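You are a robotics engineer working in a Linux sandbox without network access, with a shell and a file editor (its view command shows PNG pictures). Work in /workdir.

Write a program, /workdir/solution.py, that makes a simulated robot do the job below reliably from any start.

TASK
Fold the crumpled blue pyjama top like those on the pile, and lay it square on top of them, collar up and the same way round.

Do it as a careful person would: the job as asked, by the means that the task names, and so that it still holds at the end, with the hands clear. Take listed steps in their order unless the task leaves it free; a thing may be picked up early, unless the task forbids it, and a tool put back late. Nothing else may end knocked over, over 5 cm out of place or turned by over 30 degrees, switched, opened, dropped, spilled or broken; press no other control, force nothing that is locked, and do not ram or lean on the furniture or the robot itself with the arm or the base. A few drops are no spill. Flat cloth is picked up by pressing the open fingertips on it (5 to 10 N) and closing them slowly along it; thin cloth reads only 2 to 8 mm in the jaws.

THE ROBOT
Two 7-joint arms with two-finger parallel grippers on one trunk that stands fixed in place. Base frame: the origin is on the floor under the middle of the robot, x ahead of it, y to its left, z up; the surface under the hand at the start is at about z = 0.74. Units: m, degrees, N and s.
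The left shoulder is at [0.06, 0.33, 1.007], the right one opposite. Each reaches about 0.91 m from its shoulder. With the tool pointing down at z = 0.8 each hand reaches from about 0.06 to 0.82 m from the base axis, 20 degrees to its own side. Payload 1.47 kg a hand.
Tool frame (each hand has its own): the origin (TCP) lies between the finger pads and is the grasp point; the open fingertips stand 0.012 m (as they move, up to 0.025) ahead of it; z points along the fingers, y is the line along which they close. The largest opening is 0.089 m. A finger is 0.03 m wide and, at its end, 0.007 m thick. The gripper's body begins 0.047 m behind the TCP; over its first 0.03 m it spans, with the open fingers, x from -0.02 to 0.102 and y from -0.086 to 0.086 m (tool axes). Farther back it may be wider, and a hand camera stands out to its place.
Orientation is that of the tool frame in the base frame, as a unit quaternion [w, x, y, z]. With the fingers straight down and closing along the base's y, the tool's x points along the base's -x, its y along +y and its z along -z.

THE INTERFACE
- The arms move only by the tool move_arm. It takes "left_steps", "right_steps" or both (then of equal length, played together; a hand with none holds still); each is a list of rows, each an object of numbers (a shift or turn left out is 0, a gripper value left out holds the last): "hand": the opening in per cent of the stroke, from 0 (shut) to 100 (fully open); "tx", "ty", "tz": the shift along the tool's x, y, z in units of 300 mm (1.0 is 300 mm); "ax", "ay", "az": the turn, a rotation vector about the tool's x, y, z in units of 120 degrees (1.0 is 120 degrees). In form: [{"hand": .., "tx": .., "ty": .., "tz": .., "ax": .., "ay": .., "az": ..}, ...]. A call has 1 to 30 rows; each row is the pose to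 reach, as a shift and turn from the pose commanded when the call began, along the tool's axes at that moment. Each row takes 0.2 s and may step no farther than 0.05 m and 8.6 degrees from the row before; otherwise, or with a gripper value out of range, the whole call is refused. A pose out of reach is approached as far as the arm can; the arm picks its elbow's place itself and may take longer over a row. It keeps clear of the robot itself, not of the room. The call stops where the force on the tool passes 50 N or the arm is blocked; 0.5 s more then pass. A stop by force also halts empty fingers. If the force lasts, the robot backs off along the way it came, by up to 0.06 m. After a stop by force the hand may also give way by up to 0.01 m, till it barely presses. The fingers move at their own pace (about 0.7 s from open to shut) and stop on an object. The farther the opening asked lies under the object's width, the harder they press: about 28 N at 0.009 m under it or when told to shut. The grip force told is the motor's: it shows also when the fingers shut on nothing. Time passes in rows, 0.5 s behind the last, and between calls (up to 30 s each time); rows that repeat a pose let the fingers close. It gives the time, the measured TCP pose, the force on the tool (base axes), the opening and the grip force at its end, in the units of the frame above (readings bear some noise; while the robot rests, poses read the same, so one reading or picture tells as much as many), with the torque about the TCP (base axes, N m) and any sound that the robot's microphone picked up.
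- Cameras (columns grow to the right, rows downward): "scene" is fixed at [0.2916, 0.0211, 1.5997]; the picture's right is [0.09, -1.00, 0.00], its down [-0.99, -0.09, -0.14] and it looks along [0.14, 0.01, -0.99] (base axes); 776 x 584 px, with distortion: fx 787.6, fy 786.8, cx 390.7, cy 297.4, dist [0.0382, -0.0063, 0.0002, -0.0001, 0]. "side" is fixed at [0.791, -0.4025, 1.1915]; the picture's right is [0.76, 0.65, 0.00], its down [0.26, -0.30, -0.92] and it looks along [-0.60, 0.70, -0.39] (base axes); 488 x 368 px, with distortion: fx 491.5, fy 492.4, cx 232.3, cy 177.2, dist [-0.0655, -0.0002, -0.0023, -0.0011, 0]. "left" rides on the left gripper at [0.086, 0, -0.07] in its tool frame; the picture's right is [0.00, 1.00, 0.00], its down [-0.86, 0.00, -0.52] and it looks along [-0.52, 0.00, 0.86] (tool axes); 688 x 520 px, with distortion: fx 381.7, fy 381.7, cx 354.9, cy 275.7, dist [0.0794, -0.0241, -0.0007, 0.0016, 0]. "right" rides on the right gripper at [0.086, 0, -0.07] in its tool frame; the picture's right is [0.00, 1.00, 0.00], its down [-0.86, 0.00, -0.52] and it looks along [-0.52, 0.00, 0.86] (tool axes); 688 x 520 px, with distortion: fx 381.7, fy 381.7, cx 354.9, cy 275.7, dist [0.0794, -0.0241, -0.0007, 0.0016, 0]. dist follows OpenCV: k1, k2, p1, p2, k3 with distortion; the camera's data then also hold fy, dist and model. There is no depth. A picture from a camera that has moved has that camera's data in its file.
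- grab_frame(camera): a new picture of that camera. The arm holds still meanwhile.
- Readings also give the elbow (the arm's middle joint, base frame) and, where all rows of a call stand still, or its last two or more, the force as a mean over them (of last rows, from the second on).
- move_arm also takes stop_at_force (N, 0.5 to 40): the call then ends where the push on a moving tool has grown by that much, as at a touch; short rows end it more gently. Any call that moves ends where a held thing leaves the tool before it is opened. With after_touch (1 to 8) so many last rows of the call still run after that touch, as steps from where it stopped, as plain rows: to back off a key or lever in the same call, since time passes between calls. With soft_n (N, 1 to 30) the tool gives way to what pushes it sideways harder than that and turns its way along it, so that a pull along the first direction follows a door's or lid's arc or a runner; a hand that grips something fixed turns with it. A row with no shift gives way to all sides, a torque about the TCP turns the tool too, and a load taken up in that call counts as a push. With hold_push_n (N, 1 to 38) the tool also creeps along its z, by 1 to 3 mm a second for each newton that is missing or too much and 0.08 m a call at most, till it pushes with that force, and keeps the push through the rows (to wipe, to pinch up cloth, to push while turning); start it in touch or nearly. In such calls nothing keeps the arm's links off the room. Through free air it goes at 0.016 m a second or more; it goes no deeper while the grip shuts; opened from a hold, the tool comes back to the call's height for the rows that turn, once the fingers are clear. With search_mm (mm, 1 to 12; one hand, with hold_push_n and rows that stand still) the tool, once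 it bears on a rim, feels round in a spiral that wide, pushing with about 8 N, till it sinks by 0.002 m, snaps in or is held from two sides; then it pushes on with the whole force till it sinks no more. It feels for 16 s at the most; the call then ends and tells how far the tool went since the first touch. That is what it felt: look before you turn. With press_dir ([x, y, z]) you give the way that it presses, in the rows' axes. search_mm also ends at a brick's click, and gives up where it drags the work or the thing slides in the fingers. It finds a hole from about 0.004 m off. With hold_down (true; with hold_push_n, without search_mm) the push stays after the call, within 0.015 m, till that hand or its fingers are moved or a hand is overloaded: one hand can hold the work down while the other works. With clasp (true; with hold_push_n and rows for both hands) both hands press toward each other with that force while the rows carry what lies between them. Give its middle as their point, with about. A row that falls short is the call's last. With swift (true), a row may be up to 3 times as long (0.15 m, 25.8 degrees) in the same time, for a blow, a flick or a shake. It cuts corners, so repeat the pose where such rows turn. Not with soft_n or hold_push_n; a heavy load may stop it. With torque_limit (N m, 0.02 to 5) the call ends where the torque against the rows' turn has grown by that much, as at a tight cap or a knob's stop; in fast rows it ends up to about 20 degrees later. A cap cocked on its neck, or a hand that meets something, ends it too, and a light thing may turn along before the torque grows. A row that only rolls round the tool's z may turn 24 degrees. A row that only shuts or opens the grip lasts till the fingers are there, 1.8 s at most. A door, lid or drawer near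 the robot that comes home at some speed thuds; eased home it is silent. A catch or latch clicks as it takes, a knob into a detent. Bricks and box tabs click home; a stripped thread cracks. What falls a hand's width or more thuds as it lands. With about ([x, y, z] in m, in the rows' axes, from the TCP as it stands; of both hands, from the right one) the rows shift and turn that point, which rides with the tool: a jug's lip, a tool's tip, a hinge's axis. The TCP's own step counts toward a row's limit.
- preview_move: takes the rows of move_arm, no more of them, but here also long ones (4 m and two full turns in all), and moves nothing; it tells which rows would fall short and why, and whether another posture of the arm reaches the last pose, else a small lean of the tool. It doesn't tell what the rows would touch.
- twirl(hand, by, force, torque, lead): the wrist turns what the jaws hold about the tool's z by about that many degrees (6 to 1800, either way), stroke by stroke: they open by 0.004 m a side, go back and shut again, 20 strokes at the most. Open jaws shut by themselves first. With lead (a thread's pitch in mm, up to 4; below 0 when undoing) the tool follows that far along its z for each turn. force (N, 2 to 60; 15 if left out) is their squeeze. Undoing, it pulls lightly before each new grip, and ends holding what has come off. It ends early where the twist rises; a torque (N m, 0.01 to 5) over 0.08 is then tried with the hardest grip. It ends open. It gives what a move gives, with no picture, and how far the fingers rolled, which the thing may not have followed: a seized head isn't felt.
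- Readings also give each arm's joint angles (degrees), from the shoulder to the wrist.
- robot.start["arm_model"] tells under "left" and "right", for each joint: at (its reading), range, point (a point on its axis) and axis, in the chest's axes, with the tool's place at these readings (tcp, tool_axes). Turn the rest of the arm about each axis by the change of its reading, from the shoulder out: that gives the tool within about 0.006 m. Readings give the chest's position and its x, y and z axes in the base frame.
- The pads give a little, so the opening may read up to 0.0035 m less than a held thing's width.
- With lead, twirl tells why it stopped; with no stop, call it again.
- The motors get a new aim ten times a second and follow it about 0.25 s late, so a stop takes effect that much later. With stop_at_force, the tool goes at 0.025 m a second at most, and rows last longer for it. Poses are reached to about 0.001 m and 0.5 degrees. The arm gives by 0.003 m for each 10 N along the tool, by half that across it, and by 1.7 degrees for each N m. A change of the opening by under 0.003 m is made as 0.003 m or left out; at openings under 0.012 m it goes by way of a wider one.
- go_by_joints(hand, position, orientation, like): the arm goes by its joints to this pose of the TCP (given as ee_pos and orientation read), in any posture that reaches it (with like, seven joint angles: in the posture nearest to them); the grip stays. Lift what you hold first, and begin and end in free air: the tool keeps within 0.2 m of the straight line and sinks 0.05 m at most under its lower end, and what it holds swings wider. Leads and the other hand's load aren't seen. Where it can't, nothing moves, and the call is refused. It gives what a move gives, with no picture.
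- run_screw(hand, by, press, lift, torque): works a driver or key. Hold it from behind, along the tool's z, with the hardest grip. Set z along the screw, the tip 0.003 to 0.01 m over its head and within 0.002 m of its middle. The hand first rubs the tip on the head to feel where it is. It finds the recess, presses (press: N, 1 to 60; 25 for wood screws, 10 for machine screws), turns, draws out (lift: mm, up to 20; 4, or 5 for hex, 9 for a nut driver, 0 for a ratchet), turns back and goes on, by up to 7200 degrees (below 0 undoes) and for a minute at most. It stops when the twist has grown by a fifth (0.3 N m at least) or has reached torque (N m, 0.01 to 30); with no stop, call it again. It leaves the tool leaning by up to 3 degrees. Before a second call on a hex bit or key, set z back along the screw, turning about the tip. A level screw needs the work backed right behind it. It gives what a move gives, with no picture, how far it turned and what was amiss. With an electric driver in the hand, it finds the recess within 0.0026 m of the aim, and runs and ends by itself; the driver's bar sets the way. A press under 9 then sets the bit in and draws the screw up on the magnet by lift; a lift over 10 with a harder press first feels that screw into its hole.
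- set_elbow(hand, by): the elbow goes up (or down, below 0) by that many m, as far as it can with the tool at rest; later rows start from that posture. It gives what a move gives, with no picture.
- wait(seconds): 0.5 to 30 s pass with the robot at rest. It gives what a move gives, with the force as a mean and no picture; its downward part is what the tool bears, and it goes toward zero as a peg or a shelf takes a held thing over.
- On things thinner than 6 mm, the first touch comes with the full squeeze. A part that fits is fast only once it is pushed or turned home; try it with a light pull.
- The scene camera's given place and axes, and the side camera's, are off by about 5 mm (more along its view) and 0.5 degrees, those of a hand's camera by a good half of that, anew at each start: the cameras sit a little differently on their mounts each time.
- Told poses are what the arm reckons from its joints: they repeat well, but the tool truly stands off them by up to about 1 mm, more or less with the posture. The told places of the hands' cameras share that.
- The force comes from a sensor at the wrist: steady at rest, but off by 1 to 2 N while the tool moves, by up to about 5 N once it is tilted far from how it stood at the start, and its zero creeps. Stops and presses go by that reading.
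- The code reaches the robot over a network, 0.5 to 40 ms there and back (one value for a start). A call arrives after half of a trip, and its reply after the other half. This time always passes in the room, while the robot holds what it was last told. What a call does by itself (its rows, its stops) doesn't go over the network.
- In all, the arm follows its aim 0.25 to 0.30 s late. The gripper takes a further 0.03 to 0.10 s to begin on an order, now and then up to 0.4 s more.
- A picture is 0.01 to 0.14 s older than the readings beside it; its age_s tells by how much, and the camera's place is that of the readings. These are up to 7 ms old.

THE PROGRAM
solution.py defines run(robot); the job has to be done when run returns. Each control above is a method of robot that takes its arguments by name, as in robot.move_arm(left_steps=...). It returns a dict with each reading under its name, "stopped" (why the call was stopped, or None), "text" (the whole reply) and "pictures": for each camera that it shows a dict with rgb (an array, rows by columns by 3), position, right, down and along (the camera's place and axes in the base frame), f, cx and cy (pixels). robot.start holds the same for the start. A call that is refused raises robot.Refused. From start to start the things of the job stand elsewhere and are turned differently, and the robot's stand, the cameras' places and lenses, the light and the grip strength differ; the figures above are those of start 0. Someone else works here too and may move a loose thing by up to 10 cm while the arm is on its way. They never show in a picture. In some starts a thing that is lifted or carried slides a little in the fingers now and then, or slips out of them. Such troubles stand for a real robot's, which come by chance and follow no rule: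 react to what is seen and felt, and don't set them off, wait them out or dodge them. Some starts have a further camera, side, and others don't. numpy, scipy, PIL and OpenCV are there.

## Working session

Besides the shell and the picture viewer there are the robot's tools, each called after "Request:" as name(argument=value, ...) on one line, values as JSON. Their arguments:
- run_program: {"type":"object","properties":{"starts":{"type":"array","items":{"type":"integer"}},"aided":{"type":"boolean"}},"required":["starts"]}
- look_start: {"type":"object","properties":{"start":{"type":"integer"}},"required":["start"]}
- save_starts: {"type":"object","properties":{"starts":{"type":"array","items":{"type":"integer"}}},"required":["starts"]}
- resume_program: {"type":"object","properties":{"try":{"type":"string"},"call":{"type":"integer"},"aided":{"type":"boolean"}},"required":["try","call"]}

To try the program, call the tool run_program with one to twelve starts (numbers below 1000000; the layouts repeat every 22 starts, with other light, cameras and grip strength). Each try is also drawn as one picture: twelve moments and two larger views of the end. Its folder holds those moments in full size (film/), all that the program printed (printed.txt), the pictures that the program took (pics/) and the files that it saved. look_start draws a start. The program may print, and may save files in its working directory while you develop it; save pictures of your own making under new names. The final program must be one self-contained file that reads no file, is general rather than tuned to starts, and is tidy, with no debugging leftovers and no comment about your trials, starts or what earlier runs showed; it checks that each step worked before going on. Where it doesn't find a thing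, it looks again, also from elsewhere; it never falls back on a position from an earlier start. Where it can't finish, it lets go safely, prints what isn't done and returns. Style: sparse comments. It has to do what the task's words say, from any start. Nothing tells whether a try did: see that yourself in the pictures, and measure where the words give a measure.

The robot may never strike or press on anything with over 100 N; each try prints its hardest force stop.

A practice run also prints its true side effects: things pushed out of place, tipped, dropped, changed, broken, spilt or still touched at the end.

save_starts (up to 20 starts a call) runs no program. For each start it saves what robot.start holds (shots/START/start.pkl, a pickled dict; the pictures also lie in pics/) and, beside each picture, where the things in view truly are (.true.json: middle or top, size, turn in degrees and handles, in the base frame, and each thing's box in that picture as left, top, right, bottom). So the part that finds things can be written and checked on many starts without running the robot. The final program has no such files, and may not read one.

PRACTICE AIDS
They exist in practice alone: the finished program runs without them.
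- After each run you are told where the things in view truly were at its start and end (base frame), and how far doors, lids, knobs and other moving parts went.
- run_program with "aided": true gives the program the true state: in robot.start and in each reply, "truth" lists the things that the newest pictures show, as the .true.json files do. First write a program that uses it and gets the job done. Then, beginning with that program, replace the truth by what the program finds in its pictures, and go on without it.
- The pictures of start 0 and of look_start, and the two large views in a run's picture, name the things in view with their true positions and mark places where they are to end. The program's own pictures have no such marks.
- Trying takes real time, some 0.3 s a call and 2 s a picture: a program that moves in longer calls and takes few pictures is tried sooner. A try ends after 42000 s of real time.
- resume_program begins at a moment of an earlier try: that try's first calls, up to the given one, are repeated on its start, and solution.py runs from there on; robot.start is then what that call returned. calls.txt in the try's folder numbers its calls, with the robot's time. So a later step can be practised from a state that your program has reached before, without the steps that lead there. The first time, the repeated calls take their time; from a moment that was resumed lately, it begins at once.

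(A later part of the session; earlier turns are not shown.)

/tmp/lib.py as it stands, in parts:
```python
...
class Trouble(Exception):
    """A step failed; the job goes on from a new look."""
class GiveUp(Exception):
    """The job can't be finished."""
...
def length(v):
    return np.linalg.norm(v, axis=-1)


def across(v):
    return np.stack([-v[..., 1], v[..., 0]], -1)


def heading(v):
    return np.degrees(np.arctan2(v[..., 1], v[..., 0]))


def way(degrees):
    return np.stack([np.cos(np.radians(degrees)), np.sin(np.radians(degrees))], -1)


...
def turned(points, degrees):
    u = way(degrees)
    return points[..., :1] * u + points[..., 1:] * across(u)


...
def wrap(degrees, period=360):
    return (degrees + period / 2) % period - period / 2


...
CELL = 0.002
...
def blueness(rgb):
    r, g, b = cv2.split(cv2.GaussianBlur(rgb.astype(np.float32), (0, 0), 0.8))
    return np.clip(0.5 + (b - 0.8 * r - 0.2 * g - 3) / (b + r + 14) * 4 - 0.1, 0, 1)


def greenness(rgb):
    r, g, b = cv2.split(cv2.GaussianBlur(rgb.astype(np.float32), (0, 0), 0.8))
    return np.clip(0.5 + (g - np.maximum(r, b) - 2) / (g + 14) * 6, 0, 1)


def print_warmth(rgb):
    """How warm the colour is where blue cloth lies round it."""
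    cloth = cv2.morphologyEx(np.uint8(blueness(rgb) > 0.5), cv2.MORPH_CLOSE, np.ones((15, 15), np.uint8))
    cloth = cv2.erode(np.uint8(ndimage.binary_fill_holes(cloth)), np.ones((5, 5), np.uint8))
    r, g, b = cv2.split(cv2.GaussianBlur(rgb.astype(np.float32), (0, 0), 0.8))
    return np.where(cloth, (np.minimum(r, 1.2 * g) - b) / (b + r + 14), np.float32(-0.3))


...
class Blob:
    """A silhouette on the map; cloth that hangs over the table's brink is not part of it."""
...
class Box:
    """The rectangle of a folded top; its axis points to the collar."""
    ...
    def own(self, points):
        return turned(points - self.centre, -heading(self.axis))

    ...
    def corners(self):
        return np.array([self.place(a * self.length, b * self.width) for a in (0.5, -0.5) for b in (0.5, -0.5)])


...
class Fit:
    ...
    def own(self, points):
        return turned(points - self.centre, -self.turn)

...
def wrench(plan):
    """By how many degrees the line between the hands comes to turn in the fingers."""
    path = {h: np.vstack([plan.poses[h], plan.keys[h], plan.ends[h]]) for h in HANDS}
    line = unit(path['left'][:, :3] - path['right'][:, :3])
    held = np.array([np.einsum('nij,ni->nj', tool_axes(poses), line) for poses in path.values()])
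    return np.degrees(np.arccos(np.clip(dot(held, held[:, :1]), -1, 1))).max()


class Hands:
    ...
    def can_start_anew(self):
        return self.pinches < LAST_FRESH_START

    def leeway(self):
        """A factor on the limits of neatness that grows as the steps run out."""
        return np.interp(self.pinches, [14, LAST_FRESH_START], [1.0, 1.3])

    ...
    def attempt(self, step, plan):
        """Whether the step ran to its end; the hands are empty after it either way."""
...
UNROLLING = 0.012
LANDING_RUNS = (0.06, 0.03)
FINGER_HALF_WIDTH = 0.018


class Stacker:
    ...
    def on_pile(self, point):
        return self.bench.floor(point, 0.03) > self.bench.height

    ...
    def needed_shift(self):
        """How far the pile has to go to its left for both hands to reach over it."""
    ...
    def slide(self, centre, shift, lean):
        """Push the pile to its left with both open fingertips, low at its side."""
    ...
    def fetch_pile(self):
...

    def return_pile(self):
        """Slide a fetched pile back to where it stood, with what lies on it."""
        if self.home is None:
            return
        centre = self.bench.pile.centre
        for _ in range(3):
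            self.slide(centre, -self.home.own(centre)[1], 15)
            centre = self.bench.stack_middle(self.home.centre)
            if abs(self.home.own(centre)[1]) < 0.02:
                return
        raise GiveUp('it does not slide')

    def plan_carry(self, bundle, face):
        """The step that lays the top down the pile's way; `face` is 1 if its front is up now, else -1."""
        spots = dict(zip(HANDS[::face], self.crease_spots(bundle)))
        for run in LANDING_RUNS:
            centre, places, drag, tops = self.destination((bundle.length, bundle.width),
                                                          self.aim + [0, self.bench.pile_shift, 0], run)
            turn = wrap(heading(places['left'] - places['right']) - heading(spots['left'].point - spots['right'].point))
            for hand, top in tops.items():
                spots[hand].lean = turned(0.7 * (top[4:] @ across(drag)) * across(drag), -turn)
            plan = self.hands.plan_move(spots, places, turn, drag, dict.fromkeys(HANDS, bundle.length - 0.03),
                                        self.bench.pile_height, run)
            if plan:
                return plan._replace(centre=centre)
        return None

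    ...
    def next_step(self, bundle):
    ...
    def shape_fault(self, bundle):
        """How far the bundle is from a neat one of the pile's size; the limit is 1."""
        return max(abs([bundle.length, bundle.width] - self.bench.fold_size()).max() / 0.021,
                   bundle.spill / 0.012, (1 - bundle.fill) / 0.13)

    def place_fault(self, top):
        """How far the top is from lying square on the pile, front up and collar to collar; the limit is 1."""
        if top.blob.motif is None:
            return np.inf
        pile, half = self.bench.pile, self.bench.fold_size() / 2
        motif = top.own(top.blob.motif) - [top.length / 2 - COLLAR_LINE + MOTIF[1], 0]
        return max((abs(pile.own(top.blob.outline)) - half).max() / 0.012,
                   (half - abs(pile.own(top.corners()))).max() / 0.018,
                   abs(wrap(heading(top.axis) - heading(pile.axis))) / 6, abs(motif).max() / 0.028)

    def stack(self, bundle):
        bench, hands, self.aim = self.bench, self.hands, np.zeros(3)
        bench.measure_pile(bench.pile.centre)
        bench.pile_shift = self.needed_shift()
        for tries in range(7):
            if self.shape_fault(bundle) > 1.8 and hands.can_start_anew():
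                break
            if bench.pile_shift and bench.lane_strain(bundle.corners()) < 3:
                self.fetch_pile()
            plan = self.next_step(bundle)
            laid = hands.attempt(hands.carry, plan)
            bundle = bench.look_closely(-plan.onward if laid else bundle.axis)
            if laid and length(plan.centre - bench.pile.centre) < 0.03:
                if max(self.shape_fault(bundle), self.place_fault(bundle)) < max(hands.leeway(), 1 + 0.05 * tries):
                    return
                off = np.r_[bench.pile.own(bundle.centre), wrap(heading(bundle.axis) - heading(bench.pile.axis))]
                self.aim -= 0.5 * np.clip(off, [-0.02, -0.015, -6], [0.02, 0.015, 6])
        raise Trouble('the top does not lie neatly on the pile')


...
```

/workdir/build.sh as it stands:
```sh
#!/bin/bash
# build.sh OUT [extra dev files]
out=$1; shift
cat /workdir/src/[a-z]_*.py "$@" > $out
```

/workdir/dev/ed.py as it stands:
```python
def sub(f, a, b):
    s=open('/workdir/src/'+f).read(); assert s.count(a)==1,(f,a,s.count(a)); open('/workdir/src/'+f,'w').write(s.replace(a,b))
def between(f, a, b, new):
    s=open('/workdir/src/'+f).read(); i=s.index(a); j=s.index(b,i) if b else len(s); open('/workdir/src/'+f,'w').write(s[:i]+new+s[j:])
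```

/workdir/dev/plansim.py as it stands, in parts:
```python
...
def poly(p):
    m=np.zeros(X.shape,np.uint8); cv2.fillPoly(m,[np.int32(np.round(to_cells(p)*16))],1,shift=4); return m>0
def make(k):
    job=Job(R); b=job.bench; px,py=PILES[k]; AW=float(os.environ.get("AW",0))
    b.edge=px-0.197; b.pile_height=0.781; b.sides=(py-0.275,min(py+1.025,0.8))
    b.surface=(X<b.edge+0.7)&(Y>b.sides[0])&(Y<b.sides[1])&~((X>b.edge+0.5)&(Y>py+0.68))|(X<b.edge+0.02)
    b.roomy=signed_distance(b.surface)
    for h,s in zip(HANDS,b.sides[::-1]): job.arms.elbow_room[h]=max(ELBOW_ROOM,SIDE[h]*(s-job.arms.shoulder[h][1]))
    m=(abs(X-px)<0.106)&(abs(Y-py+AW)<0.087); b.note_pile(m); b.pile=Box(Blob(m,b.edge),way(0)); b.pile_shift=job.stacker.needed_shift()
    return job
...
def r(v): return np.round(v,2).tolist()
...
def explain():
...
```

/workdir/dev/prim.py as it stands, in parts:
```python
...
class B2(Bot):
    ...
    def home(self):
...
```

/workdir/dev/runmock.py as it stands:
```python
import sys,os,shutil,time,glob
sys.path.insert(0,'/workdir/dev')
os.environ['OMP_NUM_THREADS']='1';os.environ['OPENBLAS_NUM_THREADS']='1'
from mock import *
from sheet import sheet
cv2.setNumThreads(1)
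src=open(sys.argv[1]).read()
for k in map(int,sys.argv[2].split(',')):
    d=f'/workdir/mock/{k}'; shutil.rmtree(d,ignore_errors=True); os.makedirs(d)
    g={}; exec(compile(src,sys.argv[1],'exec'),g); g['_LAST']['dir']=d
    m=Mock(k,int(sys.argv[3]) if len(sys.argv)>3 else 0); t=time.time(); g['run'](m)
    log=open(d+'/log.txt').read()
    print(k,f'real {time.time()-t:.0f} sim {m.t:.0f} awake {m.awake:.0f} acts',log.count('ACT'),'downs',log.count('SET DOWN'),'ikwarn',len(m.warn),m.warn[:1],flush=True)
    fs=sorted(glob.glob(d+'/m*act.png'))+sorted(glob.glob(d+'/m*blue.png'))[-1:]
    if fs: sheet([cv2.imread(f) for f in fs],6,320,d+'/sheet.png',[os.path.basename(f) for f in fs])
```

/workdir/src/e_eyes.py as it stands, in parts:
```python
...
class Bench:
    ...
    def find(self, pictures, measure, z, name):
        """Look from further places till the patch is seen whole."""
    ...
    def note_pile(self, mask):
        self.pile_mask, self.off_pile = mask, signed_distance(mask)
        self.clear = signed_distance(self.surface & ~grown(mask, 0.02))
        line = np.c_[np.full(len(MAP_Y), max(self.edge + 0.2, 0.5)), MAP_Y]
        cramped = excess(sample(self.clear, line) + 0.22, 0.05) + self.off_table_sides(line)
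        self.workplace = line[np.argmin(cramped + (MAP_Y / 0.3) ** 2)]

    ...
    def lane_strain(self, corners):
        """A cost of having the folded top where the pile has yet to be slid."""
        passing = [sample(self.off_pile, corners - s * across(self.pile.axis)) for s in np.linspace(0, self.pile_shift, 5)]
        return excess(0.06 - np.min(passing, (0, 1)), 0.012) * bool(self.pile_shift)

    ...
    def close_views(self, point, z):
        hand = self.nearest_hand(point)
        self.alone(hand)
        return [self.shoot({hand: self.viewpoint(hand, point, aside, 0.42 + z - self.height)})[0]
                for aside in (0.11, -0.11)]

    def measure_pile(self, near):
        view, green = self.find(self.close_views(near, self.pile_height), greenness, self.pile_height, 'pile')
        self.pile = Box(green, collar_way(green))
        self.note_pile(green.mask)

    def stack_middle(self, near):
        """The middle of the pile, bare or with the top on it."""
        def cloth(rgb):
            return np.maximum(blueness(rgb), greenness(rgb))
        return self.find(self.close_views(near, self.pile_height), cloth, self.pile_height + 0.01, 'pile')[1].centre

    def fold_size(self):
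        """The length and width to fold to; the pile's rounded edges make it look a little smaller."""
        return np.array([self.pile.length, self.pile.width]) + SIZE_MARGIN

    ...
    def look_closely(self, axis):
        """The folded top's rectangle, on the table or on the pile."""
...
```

```bash
cd /workdir; python - <<'E'
import sys; sys.path.insert(0,'dev')
from ed import *
between('i_stack.py','    def return_pile(self):','    def plan_carry','''    def return_pile(self):
        """Slide a fetched pile back to where it stood, with what lies on it."""
        if self.home is None:
            return
        centre = self.bench.pile.centre
        colour = either_top if self.on_pile(self.bench.middle) else greenness
        for _ in range(3):
            self.slide(centre, -self.home.own(centre)[1], 15)
            centre = self.bench.stack_middle(self.home.centre, colour)
            if abs(self.home.own(centre)[1]) < 0.02:
                return
        raise GiveUp('it does not slide')

''')
between('e_eyes.py','    def stack_middle','    def fold_size','''    def stack_middle(self, near, colour):
        return self.find(self.close_views(near, self.pile_height), colour, self.pile_height + 0.01, 'pile')[1].centre

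''')
sub('c_sight.py','''def print_warmth(rgb):''','''def either_top(rgb):
    return np.maximum(blueness(rgb), greenness(rgb))


def print_warmth(rgb):''')
sub('i_stack.py','''(abs(pile.own(top.blob.outline)) - half).max() / 0.012,''','''(abs(pile.own(top.blob.outline)) - half).max() / 0.015,''')
sub('i_stack.py','''abs(motif).max() / 0.028)''','''abs(motif / [0.04, 0.022]).max())''')
between('i_stack.py','    def stack(self, bundle):',None,'''    def stack(self, bundle):
        bench, hands, self.aim = self.bench, self.hands, np.zeros(3)
        bench.measure_pile(bench.pile.centre)
        bench.pile_shift, landings = self.needed_shift(), 0
        for _ in range(7):
            if landings == MOST_LANDINGS or (self.shape_fault(bundle) > 1.6 and hands.can_start_anew()):
                break
            if bench.pile_shift and bench.lane_strain(bundle.corners()) < 3:
                self.fetch_pile()
            plan = self.next_step(bundle)
            laid = hands.attempt(hands.carry, plan)
            bundle = bench.look_closely(-plan.onward if laid else bundle.axis)
            if laid and length(plan.centre - bench.pile.centre) < 0.03:
                if max(self.shape_fault(bundle), self.place_fault(bundle)) < hands.leeway():
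                    return
                landings += 1
                self.aim -= 0.7 * np.clip(self.offset(bundle), [-0.02, -0.015, -6], [0.02, 0.015, 6])
        raise Trouble('the top does not lie neatly on the pile')
''')
sub('i_stack.py','''    def stack(self, bundle):''','''    def offset(self, top):
        """How far the top lies off the pile's middle, lengthwise and aside, and by how many degrees it is turned."""
        outline = self.bench.pile.own(top.blob.outline)
        return np.r_[(outline.min(0) + outline.max(0)) / 2, wrap(heading(top.axis) - heading(self.bench.pile.axis))]

    def stack(self, bundle):''')
sub('i_stack.py','''LANDING_RUNS = (0.06, 0.03)
''','''LANDING_RUNS = (0.06, 0.03)
MOST_LANDINGS = 3
''')
E
cat > dev/t_relay.py <<'E'
import sys; sys.path.insert(0,'/workdir/dev')
from plansim import *
if os.environ.get('WHY'): explain()
for k in map(int,sys.argv[1].split(',')):
    job=make(k); B=job.bench
    if B.pile_shift:
        B.note_pile(np.roll(B.pile_mask,round(B.pile_shift/CELL),1)); B.pile=Box(Blob(B.pile_mask,B.edge),way(0)); B.pile_shift=job.stacker.needed_shift()
    c=B.pile.centre+[-0.004,0.006]; ax=way(2)
    bl=Blob(poly([c+a*ax+s*across(ax) for a,s in ((-0.118,0.093),(0.118,0.093),(0.118,-0.093),(-0.118,-0.093))]),B.edge); bl.motif=c
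    try:
        q=job.stacker.next_step(Box(bl,ax)); print(k,r(q.centre),round(q.cost,1),{h:r(p) for h,p in q.poses.items()},round(wrench(q)))
    except Trouble as e: print(k,e)
E
./build.sh /tmp/lib.py; timeout 250 python dev/t_relay.py 0,1,2,3,4,5,7,9,11,12,14,15,16,19,20,21
```

```text
0 [0.45, -0.32] 1.3 {'left': [0.34, -0.24, 0.79, -88.0, 0.7, -19.99], 'right': [0.34, -0.38, 0.79, -88.0, -0.52, 14.99]} 5
1 [0.55, -0.07] 2.0 {'left': [0.44, 0.01, 0.79, -88.0, 0.7, -19.99], 'right': [0.44, -0.13, 0.79, -88.0, -0.52, 14.99]} 4
2 [0.5, -0.37] 1.5 {'left': [0.39, -0.29, 0.79, -88.0, 0.87, -24.98], 'right': [0.39, -0.43, 0.79, -88.0, -0.35, 9.99]} 10
3 [0.4, -0.37] 1.2 {'left': [0.29, -0.29, 0.79, -88.0, 0.7, -19.99], 'right': [0.29, -0.43, 0.79, -88.0, -0.52, 14.99]} 6
4 [0.55, -0.32] 1.7 {'left': [0.44, -0.24, 0.79, -88.0, 0.7, -19.99], 'right': [0.44, -0.38, 0.79, -88.0, -0.52, 14.99]} 10
5 [0.55, -0.27] 1.6 {'left': [0.44, -0.19, 0.79, -88.0, 0.7, -19.99], 'right': [0.44, -0.33, 0.79, -88.0, -0.52, 14.99]} 7
7 [0.6, -0.22] 1.8 {'left': [0.49, -0.14, 0.79, -88.0, 0.7, -19.99], 'right': [0.49, -0.28, 0.79, -88.0, -0.52, 14.99]} 8
9 [0.6, -0.29] 2.2 {'left': [0.49, -0.21, 0.79, -88.0, 0.87, -24.98], 'right': [0.49, -0.35, 0.79, -88.0, -0.35, 9.99]} 13
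11 [0.6, -0.07] 2.1 {'left': [0.49, 0.01, 0.79, -88.0, 0.7, -19.99], 'right': [0.49, -0.13, 0.79, -88.0, -0.52, 14.99]} 6
12 [0.7, -0.12] 2.3 {'left': [0.59, -0.04, 0.79, -88.0, 0.7, -19.99], 'right': [0.59, -0.18, 0.79, -88.0, -0.52, 14.99]} 11
14 [0.6, -0.12] 1.9 {'left': [0.49, -0.04, 0.79, -88.0, 0.7, -19.99], 'right': [0.49, -0.18, 0.79, -88.0, -0.52, 14.99]} 5
15 [0.55, -0.34] 1.8 {'left': [0.44, -0.26, 0.79, -88.0, 0.87, -24.98], 'right': [0.44, -0.4, 0.79, -88.0, -0.35, 9.99]} 12
16 [0.6, -0.29] 2.2 {'left': [0.49, -0.21, 0.79, -88.0, 0.87, -24.98], 'right': [0.49, -0.35, 0.79, -88.0, -0.35, 9.99]} 13
19 [0.5, -0.27] 1.4 {'left': [0.39, -0.19, 0.79, -88.0, 0.7, -19.99], 'right': [0.39, -0.33, 0.79, -88.0, -0.52, 14.99]} 5
20 [0.45, -0.42] 1.7 {'left': [0.34, -0.34, 0.79, -88.0, 0.87, -24.98], 'right': [0.34, -0.48, 0.79, -88.0, -0.35, 9.99]} 13
21 [0.55, -0.34] 1.8 {'left': [0.44, -0.26, 0.79, -88.0, 0.87, -24.98], 'right': [0.44, -0.4, 0.79, -88.0, -0.35, 9.99]} 12
```

```bash
cd /workdir; ./build.sh /tmp/t.py dev/debug.py dev/ids0.py dev/x3.py; (FLAT=1 timeout 120 python dev/runmock.py /tmp/t.py 4 > /tmp/m4.txt 2>&1 &  timeout 200 python dev/plansim.py 0,4,2,3,9,20,21,10 > /tmp/p2.txt 2>&1; wait); grep -c Traceback mock/4/log.txt; grep -v '^   #\|PICS\|FOUND\|truth\|^FIT\|   hold\|out of reach: row\|SURVEY' mock/4/log.txt | cut -c1-160 | head -30; sed 's/np.float64//g' /tmp/p2.txt | cut -c1-260
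```

```text
0
BOX centre [0.551, -0.315] axis 0.0 w 0.191 l 0.231 fill 0.98 spill 0.000
SHIFT 0.0
ACT cost 49.1 hem-1+cuff-1 L(0.503,-0.152 -39 16,-12) R(0.802,-0.073 52 12,16) -> L(0.752,0.250 -138 -3,-10) R(0.779,-0.047 -48 22,-11)  on 13 keys 4 r6
READY foldable True rough 4.5 corners [0.03, 0.044, 0.005, 0.002] neck 0.003 hem 0.006
FLAT at call 40
ACT cost 0.7 fold L(0.383,0.106 -69 0,0) R(0.540,-0.135 96 0,0) -> L(0.566,0.176 -69 -37,-14) R(0.631,-0.105 96 -17,-7)  on 21 keys 6 r14
ACT cost 3.5  L(0.762,0.204 -70 2,-5) R(0.791,-0.010 50 16,19) -> L(0.616,0.151 -70 21,2) R(0.707,-0.029 50 21,20)  on -160 keys 6 r15
ACT cost 0.3  L(0.667,0.264 -70 0,-0) -> L(0.576,0.231 -70 17,7)  on -160 keys 6 r16
ACT cost 3.4  L(0.728,0.143 79 -3,-15) R(0.751,0.015 79 5,25) -> L(0.638,0.120 79 19,-6) R(0.659,-0.008 79 13,29)  on -161 keys 6 r17
ACT cost 0.2  L(0.666,0.144 -71 0,-0) -> L(0.574,0.113 -71 24,8)  on -161 keys 6 r18
ACT cost 0.2  L(0.686,0.168 -71 0,-0) -> L(0.595,0.137 -71 24,11)  on -161 keys 6 r19
SET DOWN Trouble: a side does not stay folded
ACT cost 23.7 ends L(0.591,0.274 -28 0,-0) R(0.632,-0.103 -3 0,0) -> L(0.721,0.270 -35 -9,-0) R(0.721,-0.190 -9 -6,2)  on -0 keys 4 r22
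ACT cost 36.9 hem-1+cuff-1 L(0.530,0.261 42 0,0) R(0.477,-0.048 72 0,0) -> L(0.794,0.204 47 8,-3) R(0.769,-0.098 77 9,3)  on 3 keys 4 r27
READY foldable True rough 9.0 corners [0.034, 0.018, 0.002, 0.052] neck 0.003 hem 0.001
FLAT at call 140
ACT cost 0.7 fold L(0.426,0.163 -80 0,0) R(0.508,-0.141 85 0,0) -> L(0.551,0.185 -80 -39,-7) R(0.604,-0.128 85 -25,-4)  on 10 keys 6 r35
ACT cost 1.6  L(0.801,0.189 -66 8,-18) R(0.753,-0.081 84 2,15) -> L(0.623,0.157 -66 15,-16) R(0.657,-0.092 84 18,17)  on -171 keys 6 r36
BOX centre [0.617, 0.071] axis 97.3 w 0.170 l 0.422 fill 0.97 spill 0.018
STRIP at call 161
ACT cost 11.7  L(0.588,-0.133 -23 28,-12) R(0.700,-0.118 142 -8,6) -> L(0.571,0.065 -23 33,15) R(0.686,0.076 142 -1,20)  on 97 keys 7 r39
BOX centre [0.617, 0.056] axis 100.0 w 0.265 l 0.265 fill 0.91 spill 0.024
BUNDLE at call 173
BOX centre [0.551, -0.315] axis 0.0 w 0.191 l 0.231 fill 0.98 spill -0.000
SHIFT 0.0
   shape fault 3.14
SET DOWN Trouble: the top does not lie neatly on the pile
ACT cost 0.1 strip L(0.473,0.090 -83 0,0) -> L(0.403,-0.156 -83 19,23)  on -130 keys 4 r42
ACT cost 23.9 ends L(0.700,0.173 -61 0,-0) R(0.403,-0.125 -34 0,0) -> L(0.721,0.270 -16 -9,-0) R(0.721,-0.190 11 -6,2)  on -0 keys 4 r45
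ACT cost 75.5 cuff1+cuff-1 L(0.437,0.105 37 0,0) R(0.684,-0.194 5 0,0) -> L(0.415,0.265 -3 9,1) R(0.414,-0.141 -35 12,-1)  on 180 keys 4 r49
L0 f0 C[0.6, 0.06]@-20 -39-> Hfu[0.56, 0.08]@130 -43-> Sdn[0.56, 0.08]@110 | side 1.6 side 0.7 half 8.4 pull 0.00 carry [0.45, -0.32] 3.8
L0 f1 C[0.6, 0.06]@-20 -39-> Hdn[0.56, 0.08]@130 | side 3.3 side 0.4 half 7.3 pull 0.00 carry [0.45, -0.32] 2.9
L4 f0 C[0.62, 0.04]@-0 -49-> Hfu[0.57, 0.2]@160 -53-> Sdn[0.57, 0.07]@100 | side 1.0 side 0.8 half 7.9 pull 0.00 carry [0.55, -0.32] 5.1
L4 f1 C[0.62, 0.04]@-0 -49-> Hdn[0.57, 0.2]@160 | side ONE [(0.0), (0.1)] side 0.8 half 4.3 pull 0.00 carry [0.55, -0.32] 3.3
L2 f0 C[0.59, 0.04]@-10 -41-> Hfu[0.59, 0.14]@150 -43-> Sdn[0.55, 0.04]@110 | side 1.2 side 0.6 half 10.3 pull 0.00 carry [0.5, -0.37] 3.9
L2 f1 C[0.59, 0.04]@-10 -41-> Hdn[0.59, 0.14]@150 | side ONE [(0.0), (0.7)] side 0.4 half 5.7 pull 0.00 carry [0.5, -0.37] 2.8
L3 f0 C[0.58, 0.02]@-20 -36-> Hfu[0.51, 0.04]@-130 -38-> Sdn[0.48, 0.02]@-120 | side 0.4 side 0.5 half 5.4 pull 0.00 carry [0.4, -0.37] 2.0
L3 f1 C[0.58, 0.02]@-20 -36-> Hdn[0.51, 0.04]@-130 | side 0.3 side 0.4 half 6.2 pull 0.00 carry [0.4, -0.37] 2.1
L9 f0 C[0.66, -0.08]@10 -62-> Hfu[0.62, -0.16]@-160 -63-> Sdn[0.6, -0.09]@-90 | side 0.7 side 1.7 half 7.0 pull 0.18 fetch 0.38 carry [0.57, -0.02] 26.1
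L9 f1 C[0.66, -0.08]@10 -62-> Hdn[0.62, -0.16]@-160 | side 1.1 side ONE [(0.0), (0.8)] half 14.7 pull 0.00 carry [0.56, -0.02] 10.3
```

```bash
cd /workdir; cp /tmp/t.py solution.py; rm -rf src_017; cp -r src src_017
```

```text
(no output)
```

Request:
run_program(starts=[44,45,51,53,55,54], aided=true)

```text
start 44: the program ran to its end; ended at 259 s after 151 calls; force stops 0; side effects: none; picture: runs/017_start44/film.png
truly, at the start (base frame, m): blue pyjama top middle [0.495, 0.055, 0.766], its own corners (two of the hem, then the upper outer ends) [[0.513, 0.049, 0.741], [0.477, 0.105, 0.741], [0.453, 0.141, 0.745], [0.564, -0.016, 0.741]], the middle of its top edge [0.49, 0.17, 0.741], 24% lying open; folded green pyjama top middle [0.451, -0.315, 0.771], turned -89.0 degrees; folded yellow pyjama top middle [0.45, -0.323, 0.75], turned -91.0 degrees
truly, at the end (base frame, m): blue pyjama top middle [0.437, -0.315, 0.799], its own corners (two of the hem, then the upper outer ends) [[0.516, -0.273, 0.796], [0.472, -0.354, 0.784], [0.499, -0.274, 0.793], [0.496, -0.342, 0.794]], the middle of its top edge [0.568, -0.318, 0.784], 28% lying open; folded green pyjama top middle [0.451, -0.315, 0.771], turned -89.0 degrees; folded yellow pyjama top middle [0.45, -0.323, 0.75], turned -91.0 degrees

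start 45: the program ran to its end; ended at 595 s after 333 calls; force stops 0; side effects: none; picture: runs/017_start45/film.png
truly, at the start (base frame, m): blue pyjama top middle [0.627, 0.295, 0.766], its own corners (two of the hem, then the upper outer ends) [[0.645, 0.293, 0.741], [0.6, 0.341, 0.741], [0.57, 0.371, 0.745], [0.708, 0.238, 0.741]], the middle of its top edge [0.6, 0.407, 0.741], 24% lying open; folded green pyjama top middle [0.551, -0.065, 0.771], turned -89.0 degrees; folded yellow pyjama top middle [0.55, -0.073, 0.75], turned -91.0 degrees
truly, at the end (base frame, m): blue pyjama top middle [0.614, 0.303, 0.748], its own corners (two of the hem, then the upper outer ends) [[0.609, 0.25, 0.742], [0.775, 0.16, 0.78], [0.791, 0.392, 0.753], [0.363, 0.359, 0.753]], the middle of its top edge [0.595, 0.465, 0.742], 66% lying open
The top is not folded and stacked: time

start 51: the program ran to its end; ended at 589 s after 374 calls; force stops 0; side effects: none; picture: runs/017_start51/film.png
truly, at the start (base frame, m): blue pyjama top middle [0.622, 0.176, 0.766], its own corners (two of the hem, then the upper outer ends) [[0.636, 0.163, 0.741], [0.628, 0.229, 0.741], [0.621, 0.271, 0.745], [0.654, 0.082, 0.741]], the middle of its top edge [0.667, 0.282, 0.741], 24% lying open; folded green pyjama top middle [0.601, -0.215, 0.771], turned -89.0 degrees; folded yellow pyjama top middle [0.6, -0.224, 0.75], turned -91.0 degrees
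truly, at the end (base frame, m): blue pyjama top middle [0.588, 0.111, 0.743], its own corners (two of the hem, then the upper outer ends) [[0.459, 0.347, 0.742], [0.726, 0.309, 0.751], [0.794, 0.009, 0.759], [0.384, 0.03, 0.697]], the middle of its top edge [0.58, -0.082, 0.742], 94% lying open
The top is not folded and stacked: time

start 53: the program ran to its end; ended at 628 s after 358 calls; force stops 0; side effects: none; picture: runs/017_start53/film.png
truly, at the start (base frame, m): blue pyjama top middle [0.636, -0.296, 0.766], its own corners (two of the hem, then the upper outer ends) [[0.654, -0.302, 0.741], [0.618, -0.245, 0.741], [0.595, -0.21, 0.745], [0.703, -0.368, 0.741]], the middle of its top edge [0.632, -0.181, 0.741], 24% lying open; folded green pyjama top middle [0.601, -0.665, 0.771], turned -89.0 degrees; folded yellow pyjama top middle [0.6, -0.673, 0.75], turned -91.0 degrees
truly, at the end (base frame, m): blue pyjama top middle [0.592, 0.034, 0.764], its own corners (two of the hem, then the upper outer ends) [[0.587, 0.023, 0.802], [0.641, -0.023, 0.779], [0.41, -0.003, 0.745], [0.695, 0.105, 0.741]], the middle of its top edge [0.519, 0.003, 0.742], 25% lying open; folded green pyjama top middle [0.588, -0.656, 0.771], turned -89.0 degrees; folded yellow pyjama top middle [0.588, -0.66, 0.75], turned -91.0 degrees
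The top is not folded and stacked: time

start 55: the program ran to its end; ended at 1281 s after 974 calls; force stops 0; side effects: none; picture: runs/017_start55/film.png
truly, at the start (base frame, m): blue pyjama top middle [0.616, 0.262, 0.766], its own corners (two of the hem, then the upper outer ends) [[0.635, 0.262, 0.741], [0.582, 0.303, 0.741], [0.548, 0.328, 0.745], [0.705, 0.218, 0.741]], the middle of its top edge [0.572, 0.368, 0.741], 24% lying open; folded green pyjama top middle [0.601, -0.065, 0.771], turned -89.0 degrees; folded yellow pyjama top middle [0.6, -0.074, 0.75], turned -91.0 degrees
truly, at the end (base frame, m): blue pyjama top middle [0.577, -0.069, 0.798], its own corners (two of the hem, then the upper outer ends) [[0.615, -0.019, 0.783], [0.63, -0.109, 0.783], [0.619, -0.052, 0.793], [0.654, -0.083, 0.785]], the middle of its top edge [0.711, -0.07, 0.783], 30% lying open
The top is not folded and stacked: time

start 54: the program ran to its end; ended at 626 s after 370 calls; force stops 1, the hardest at 50 N; side effects: none; picture: runs/017_start54/film.png
truly, at the start (base frame, m): blue pyjama top middle [0.413, -0.068, 0.766], its own corners (two of the hem, then the upper outer ends) [[0.43, -0.078, 0.741], [0.406, -0.015, 0.741], [0.391, 0.024, 0.745], [0.465, -0.153, 0.741]], the middle of its top edge [0.433, 0.045, 0.741], 24% lying open; folded green pyjama top middle [0.401, -0.365, 0.771], turned -89.0 degrees; folded yellow pyjama top middle [0.4, -0.373, 0.75], turned -91.0 degrees
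truly, at the end (base frame, m): blue pyjama top middle [0.491, 0.262, 0.757], its own corners (two of the hem, then the upper outer ends) [[0.557, 0.342, 0.743], [0.555, 0.205, 0.746], [0.525, 0.285, 0.754], [0.562, 0.257, 0.752]], the middle of its top edge [0.613, 0.293, 0.742], 28% lying open; folded green pyjama top middle [0.401, -0.365, 0.771], turned -89.0 degrees; folded yellow pyjama top middle [0.4, -0.374, 0.75], turned -91.0 degrees
The top is not folded and stacked: time
```

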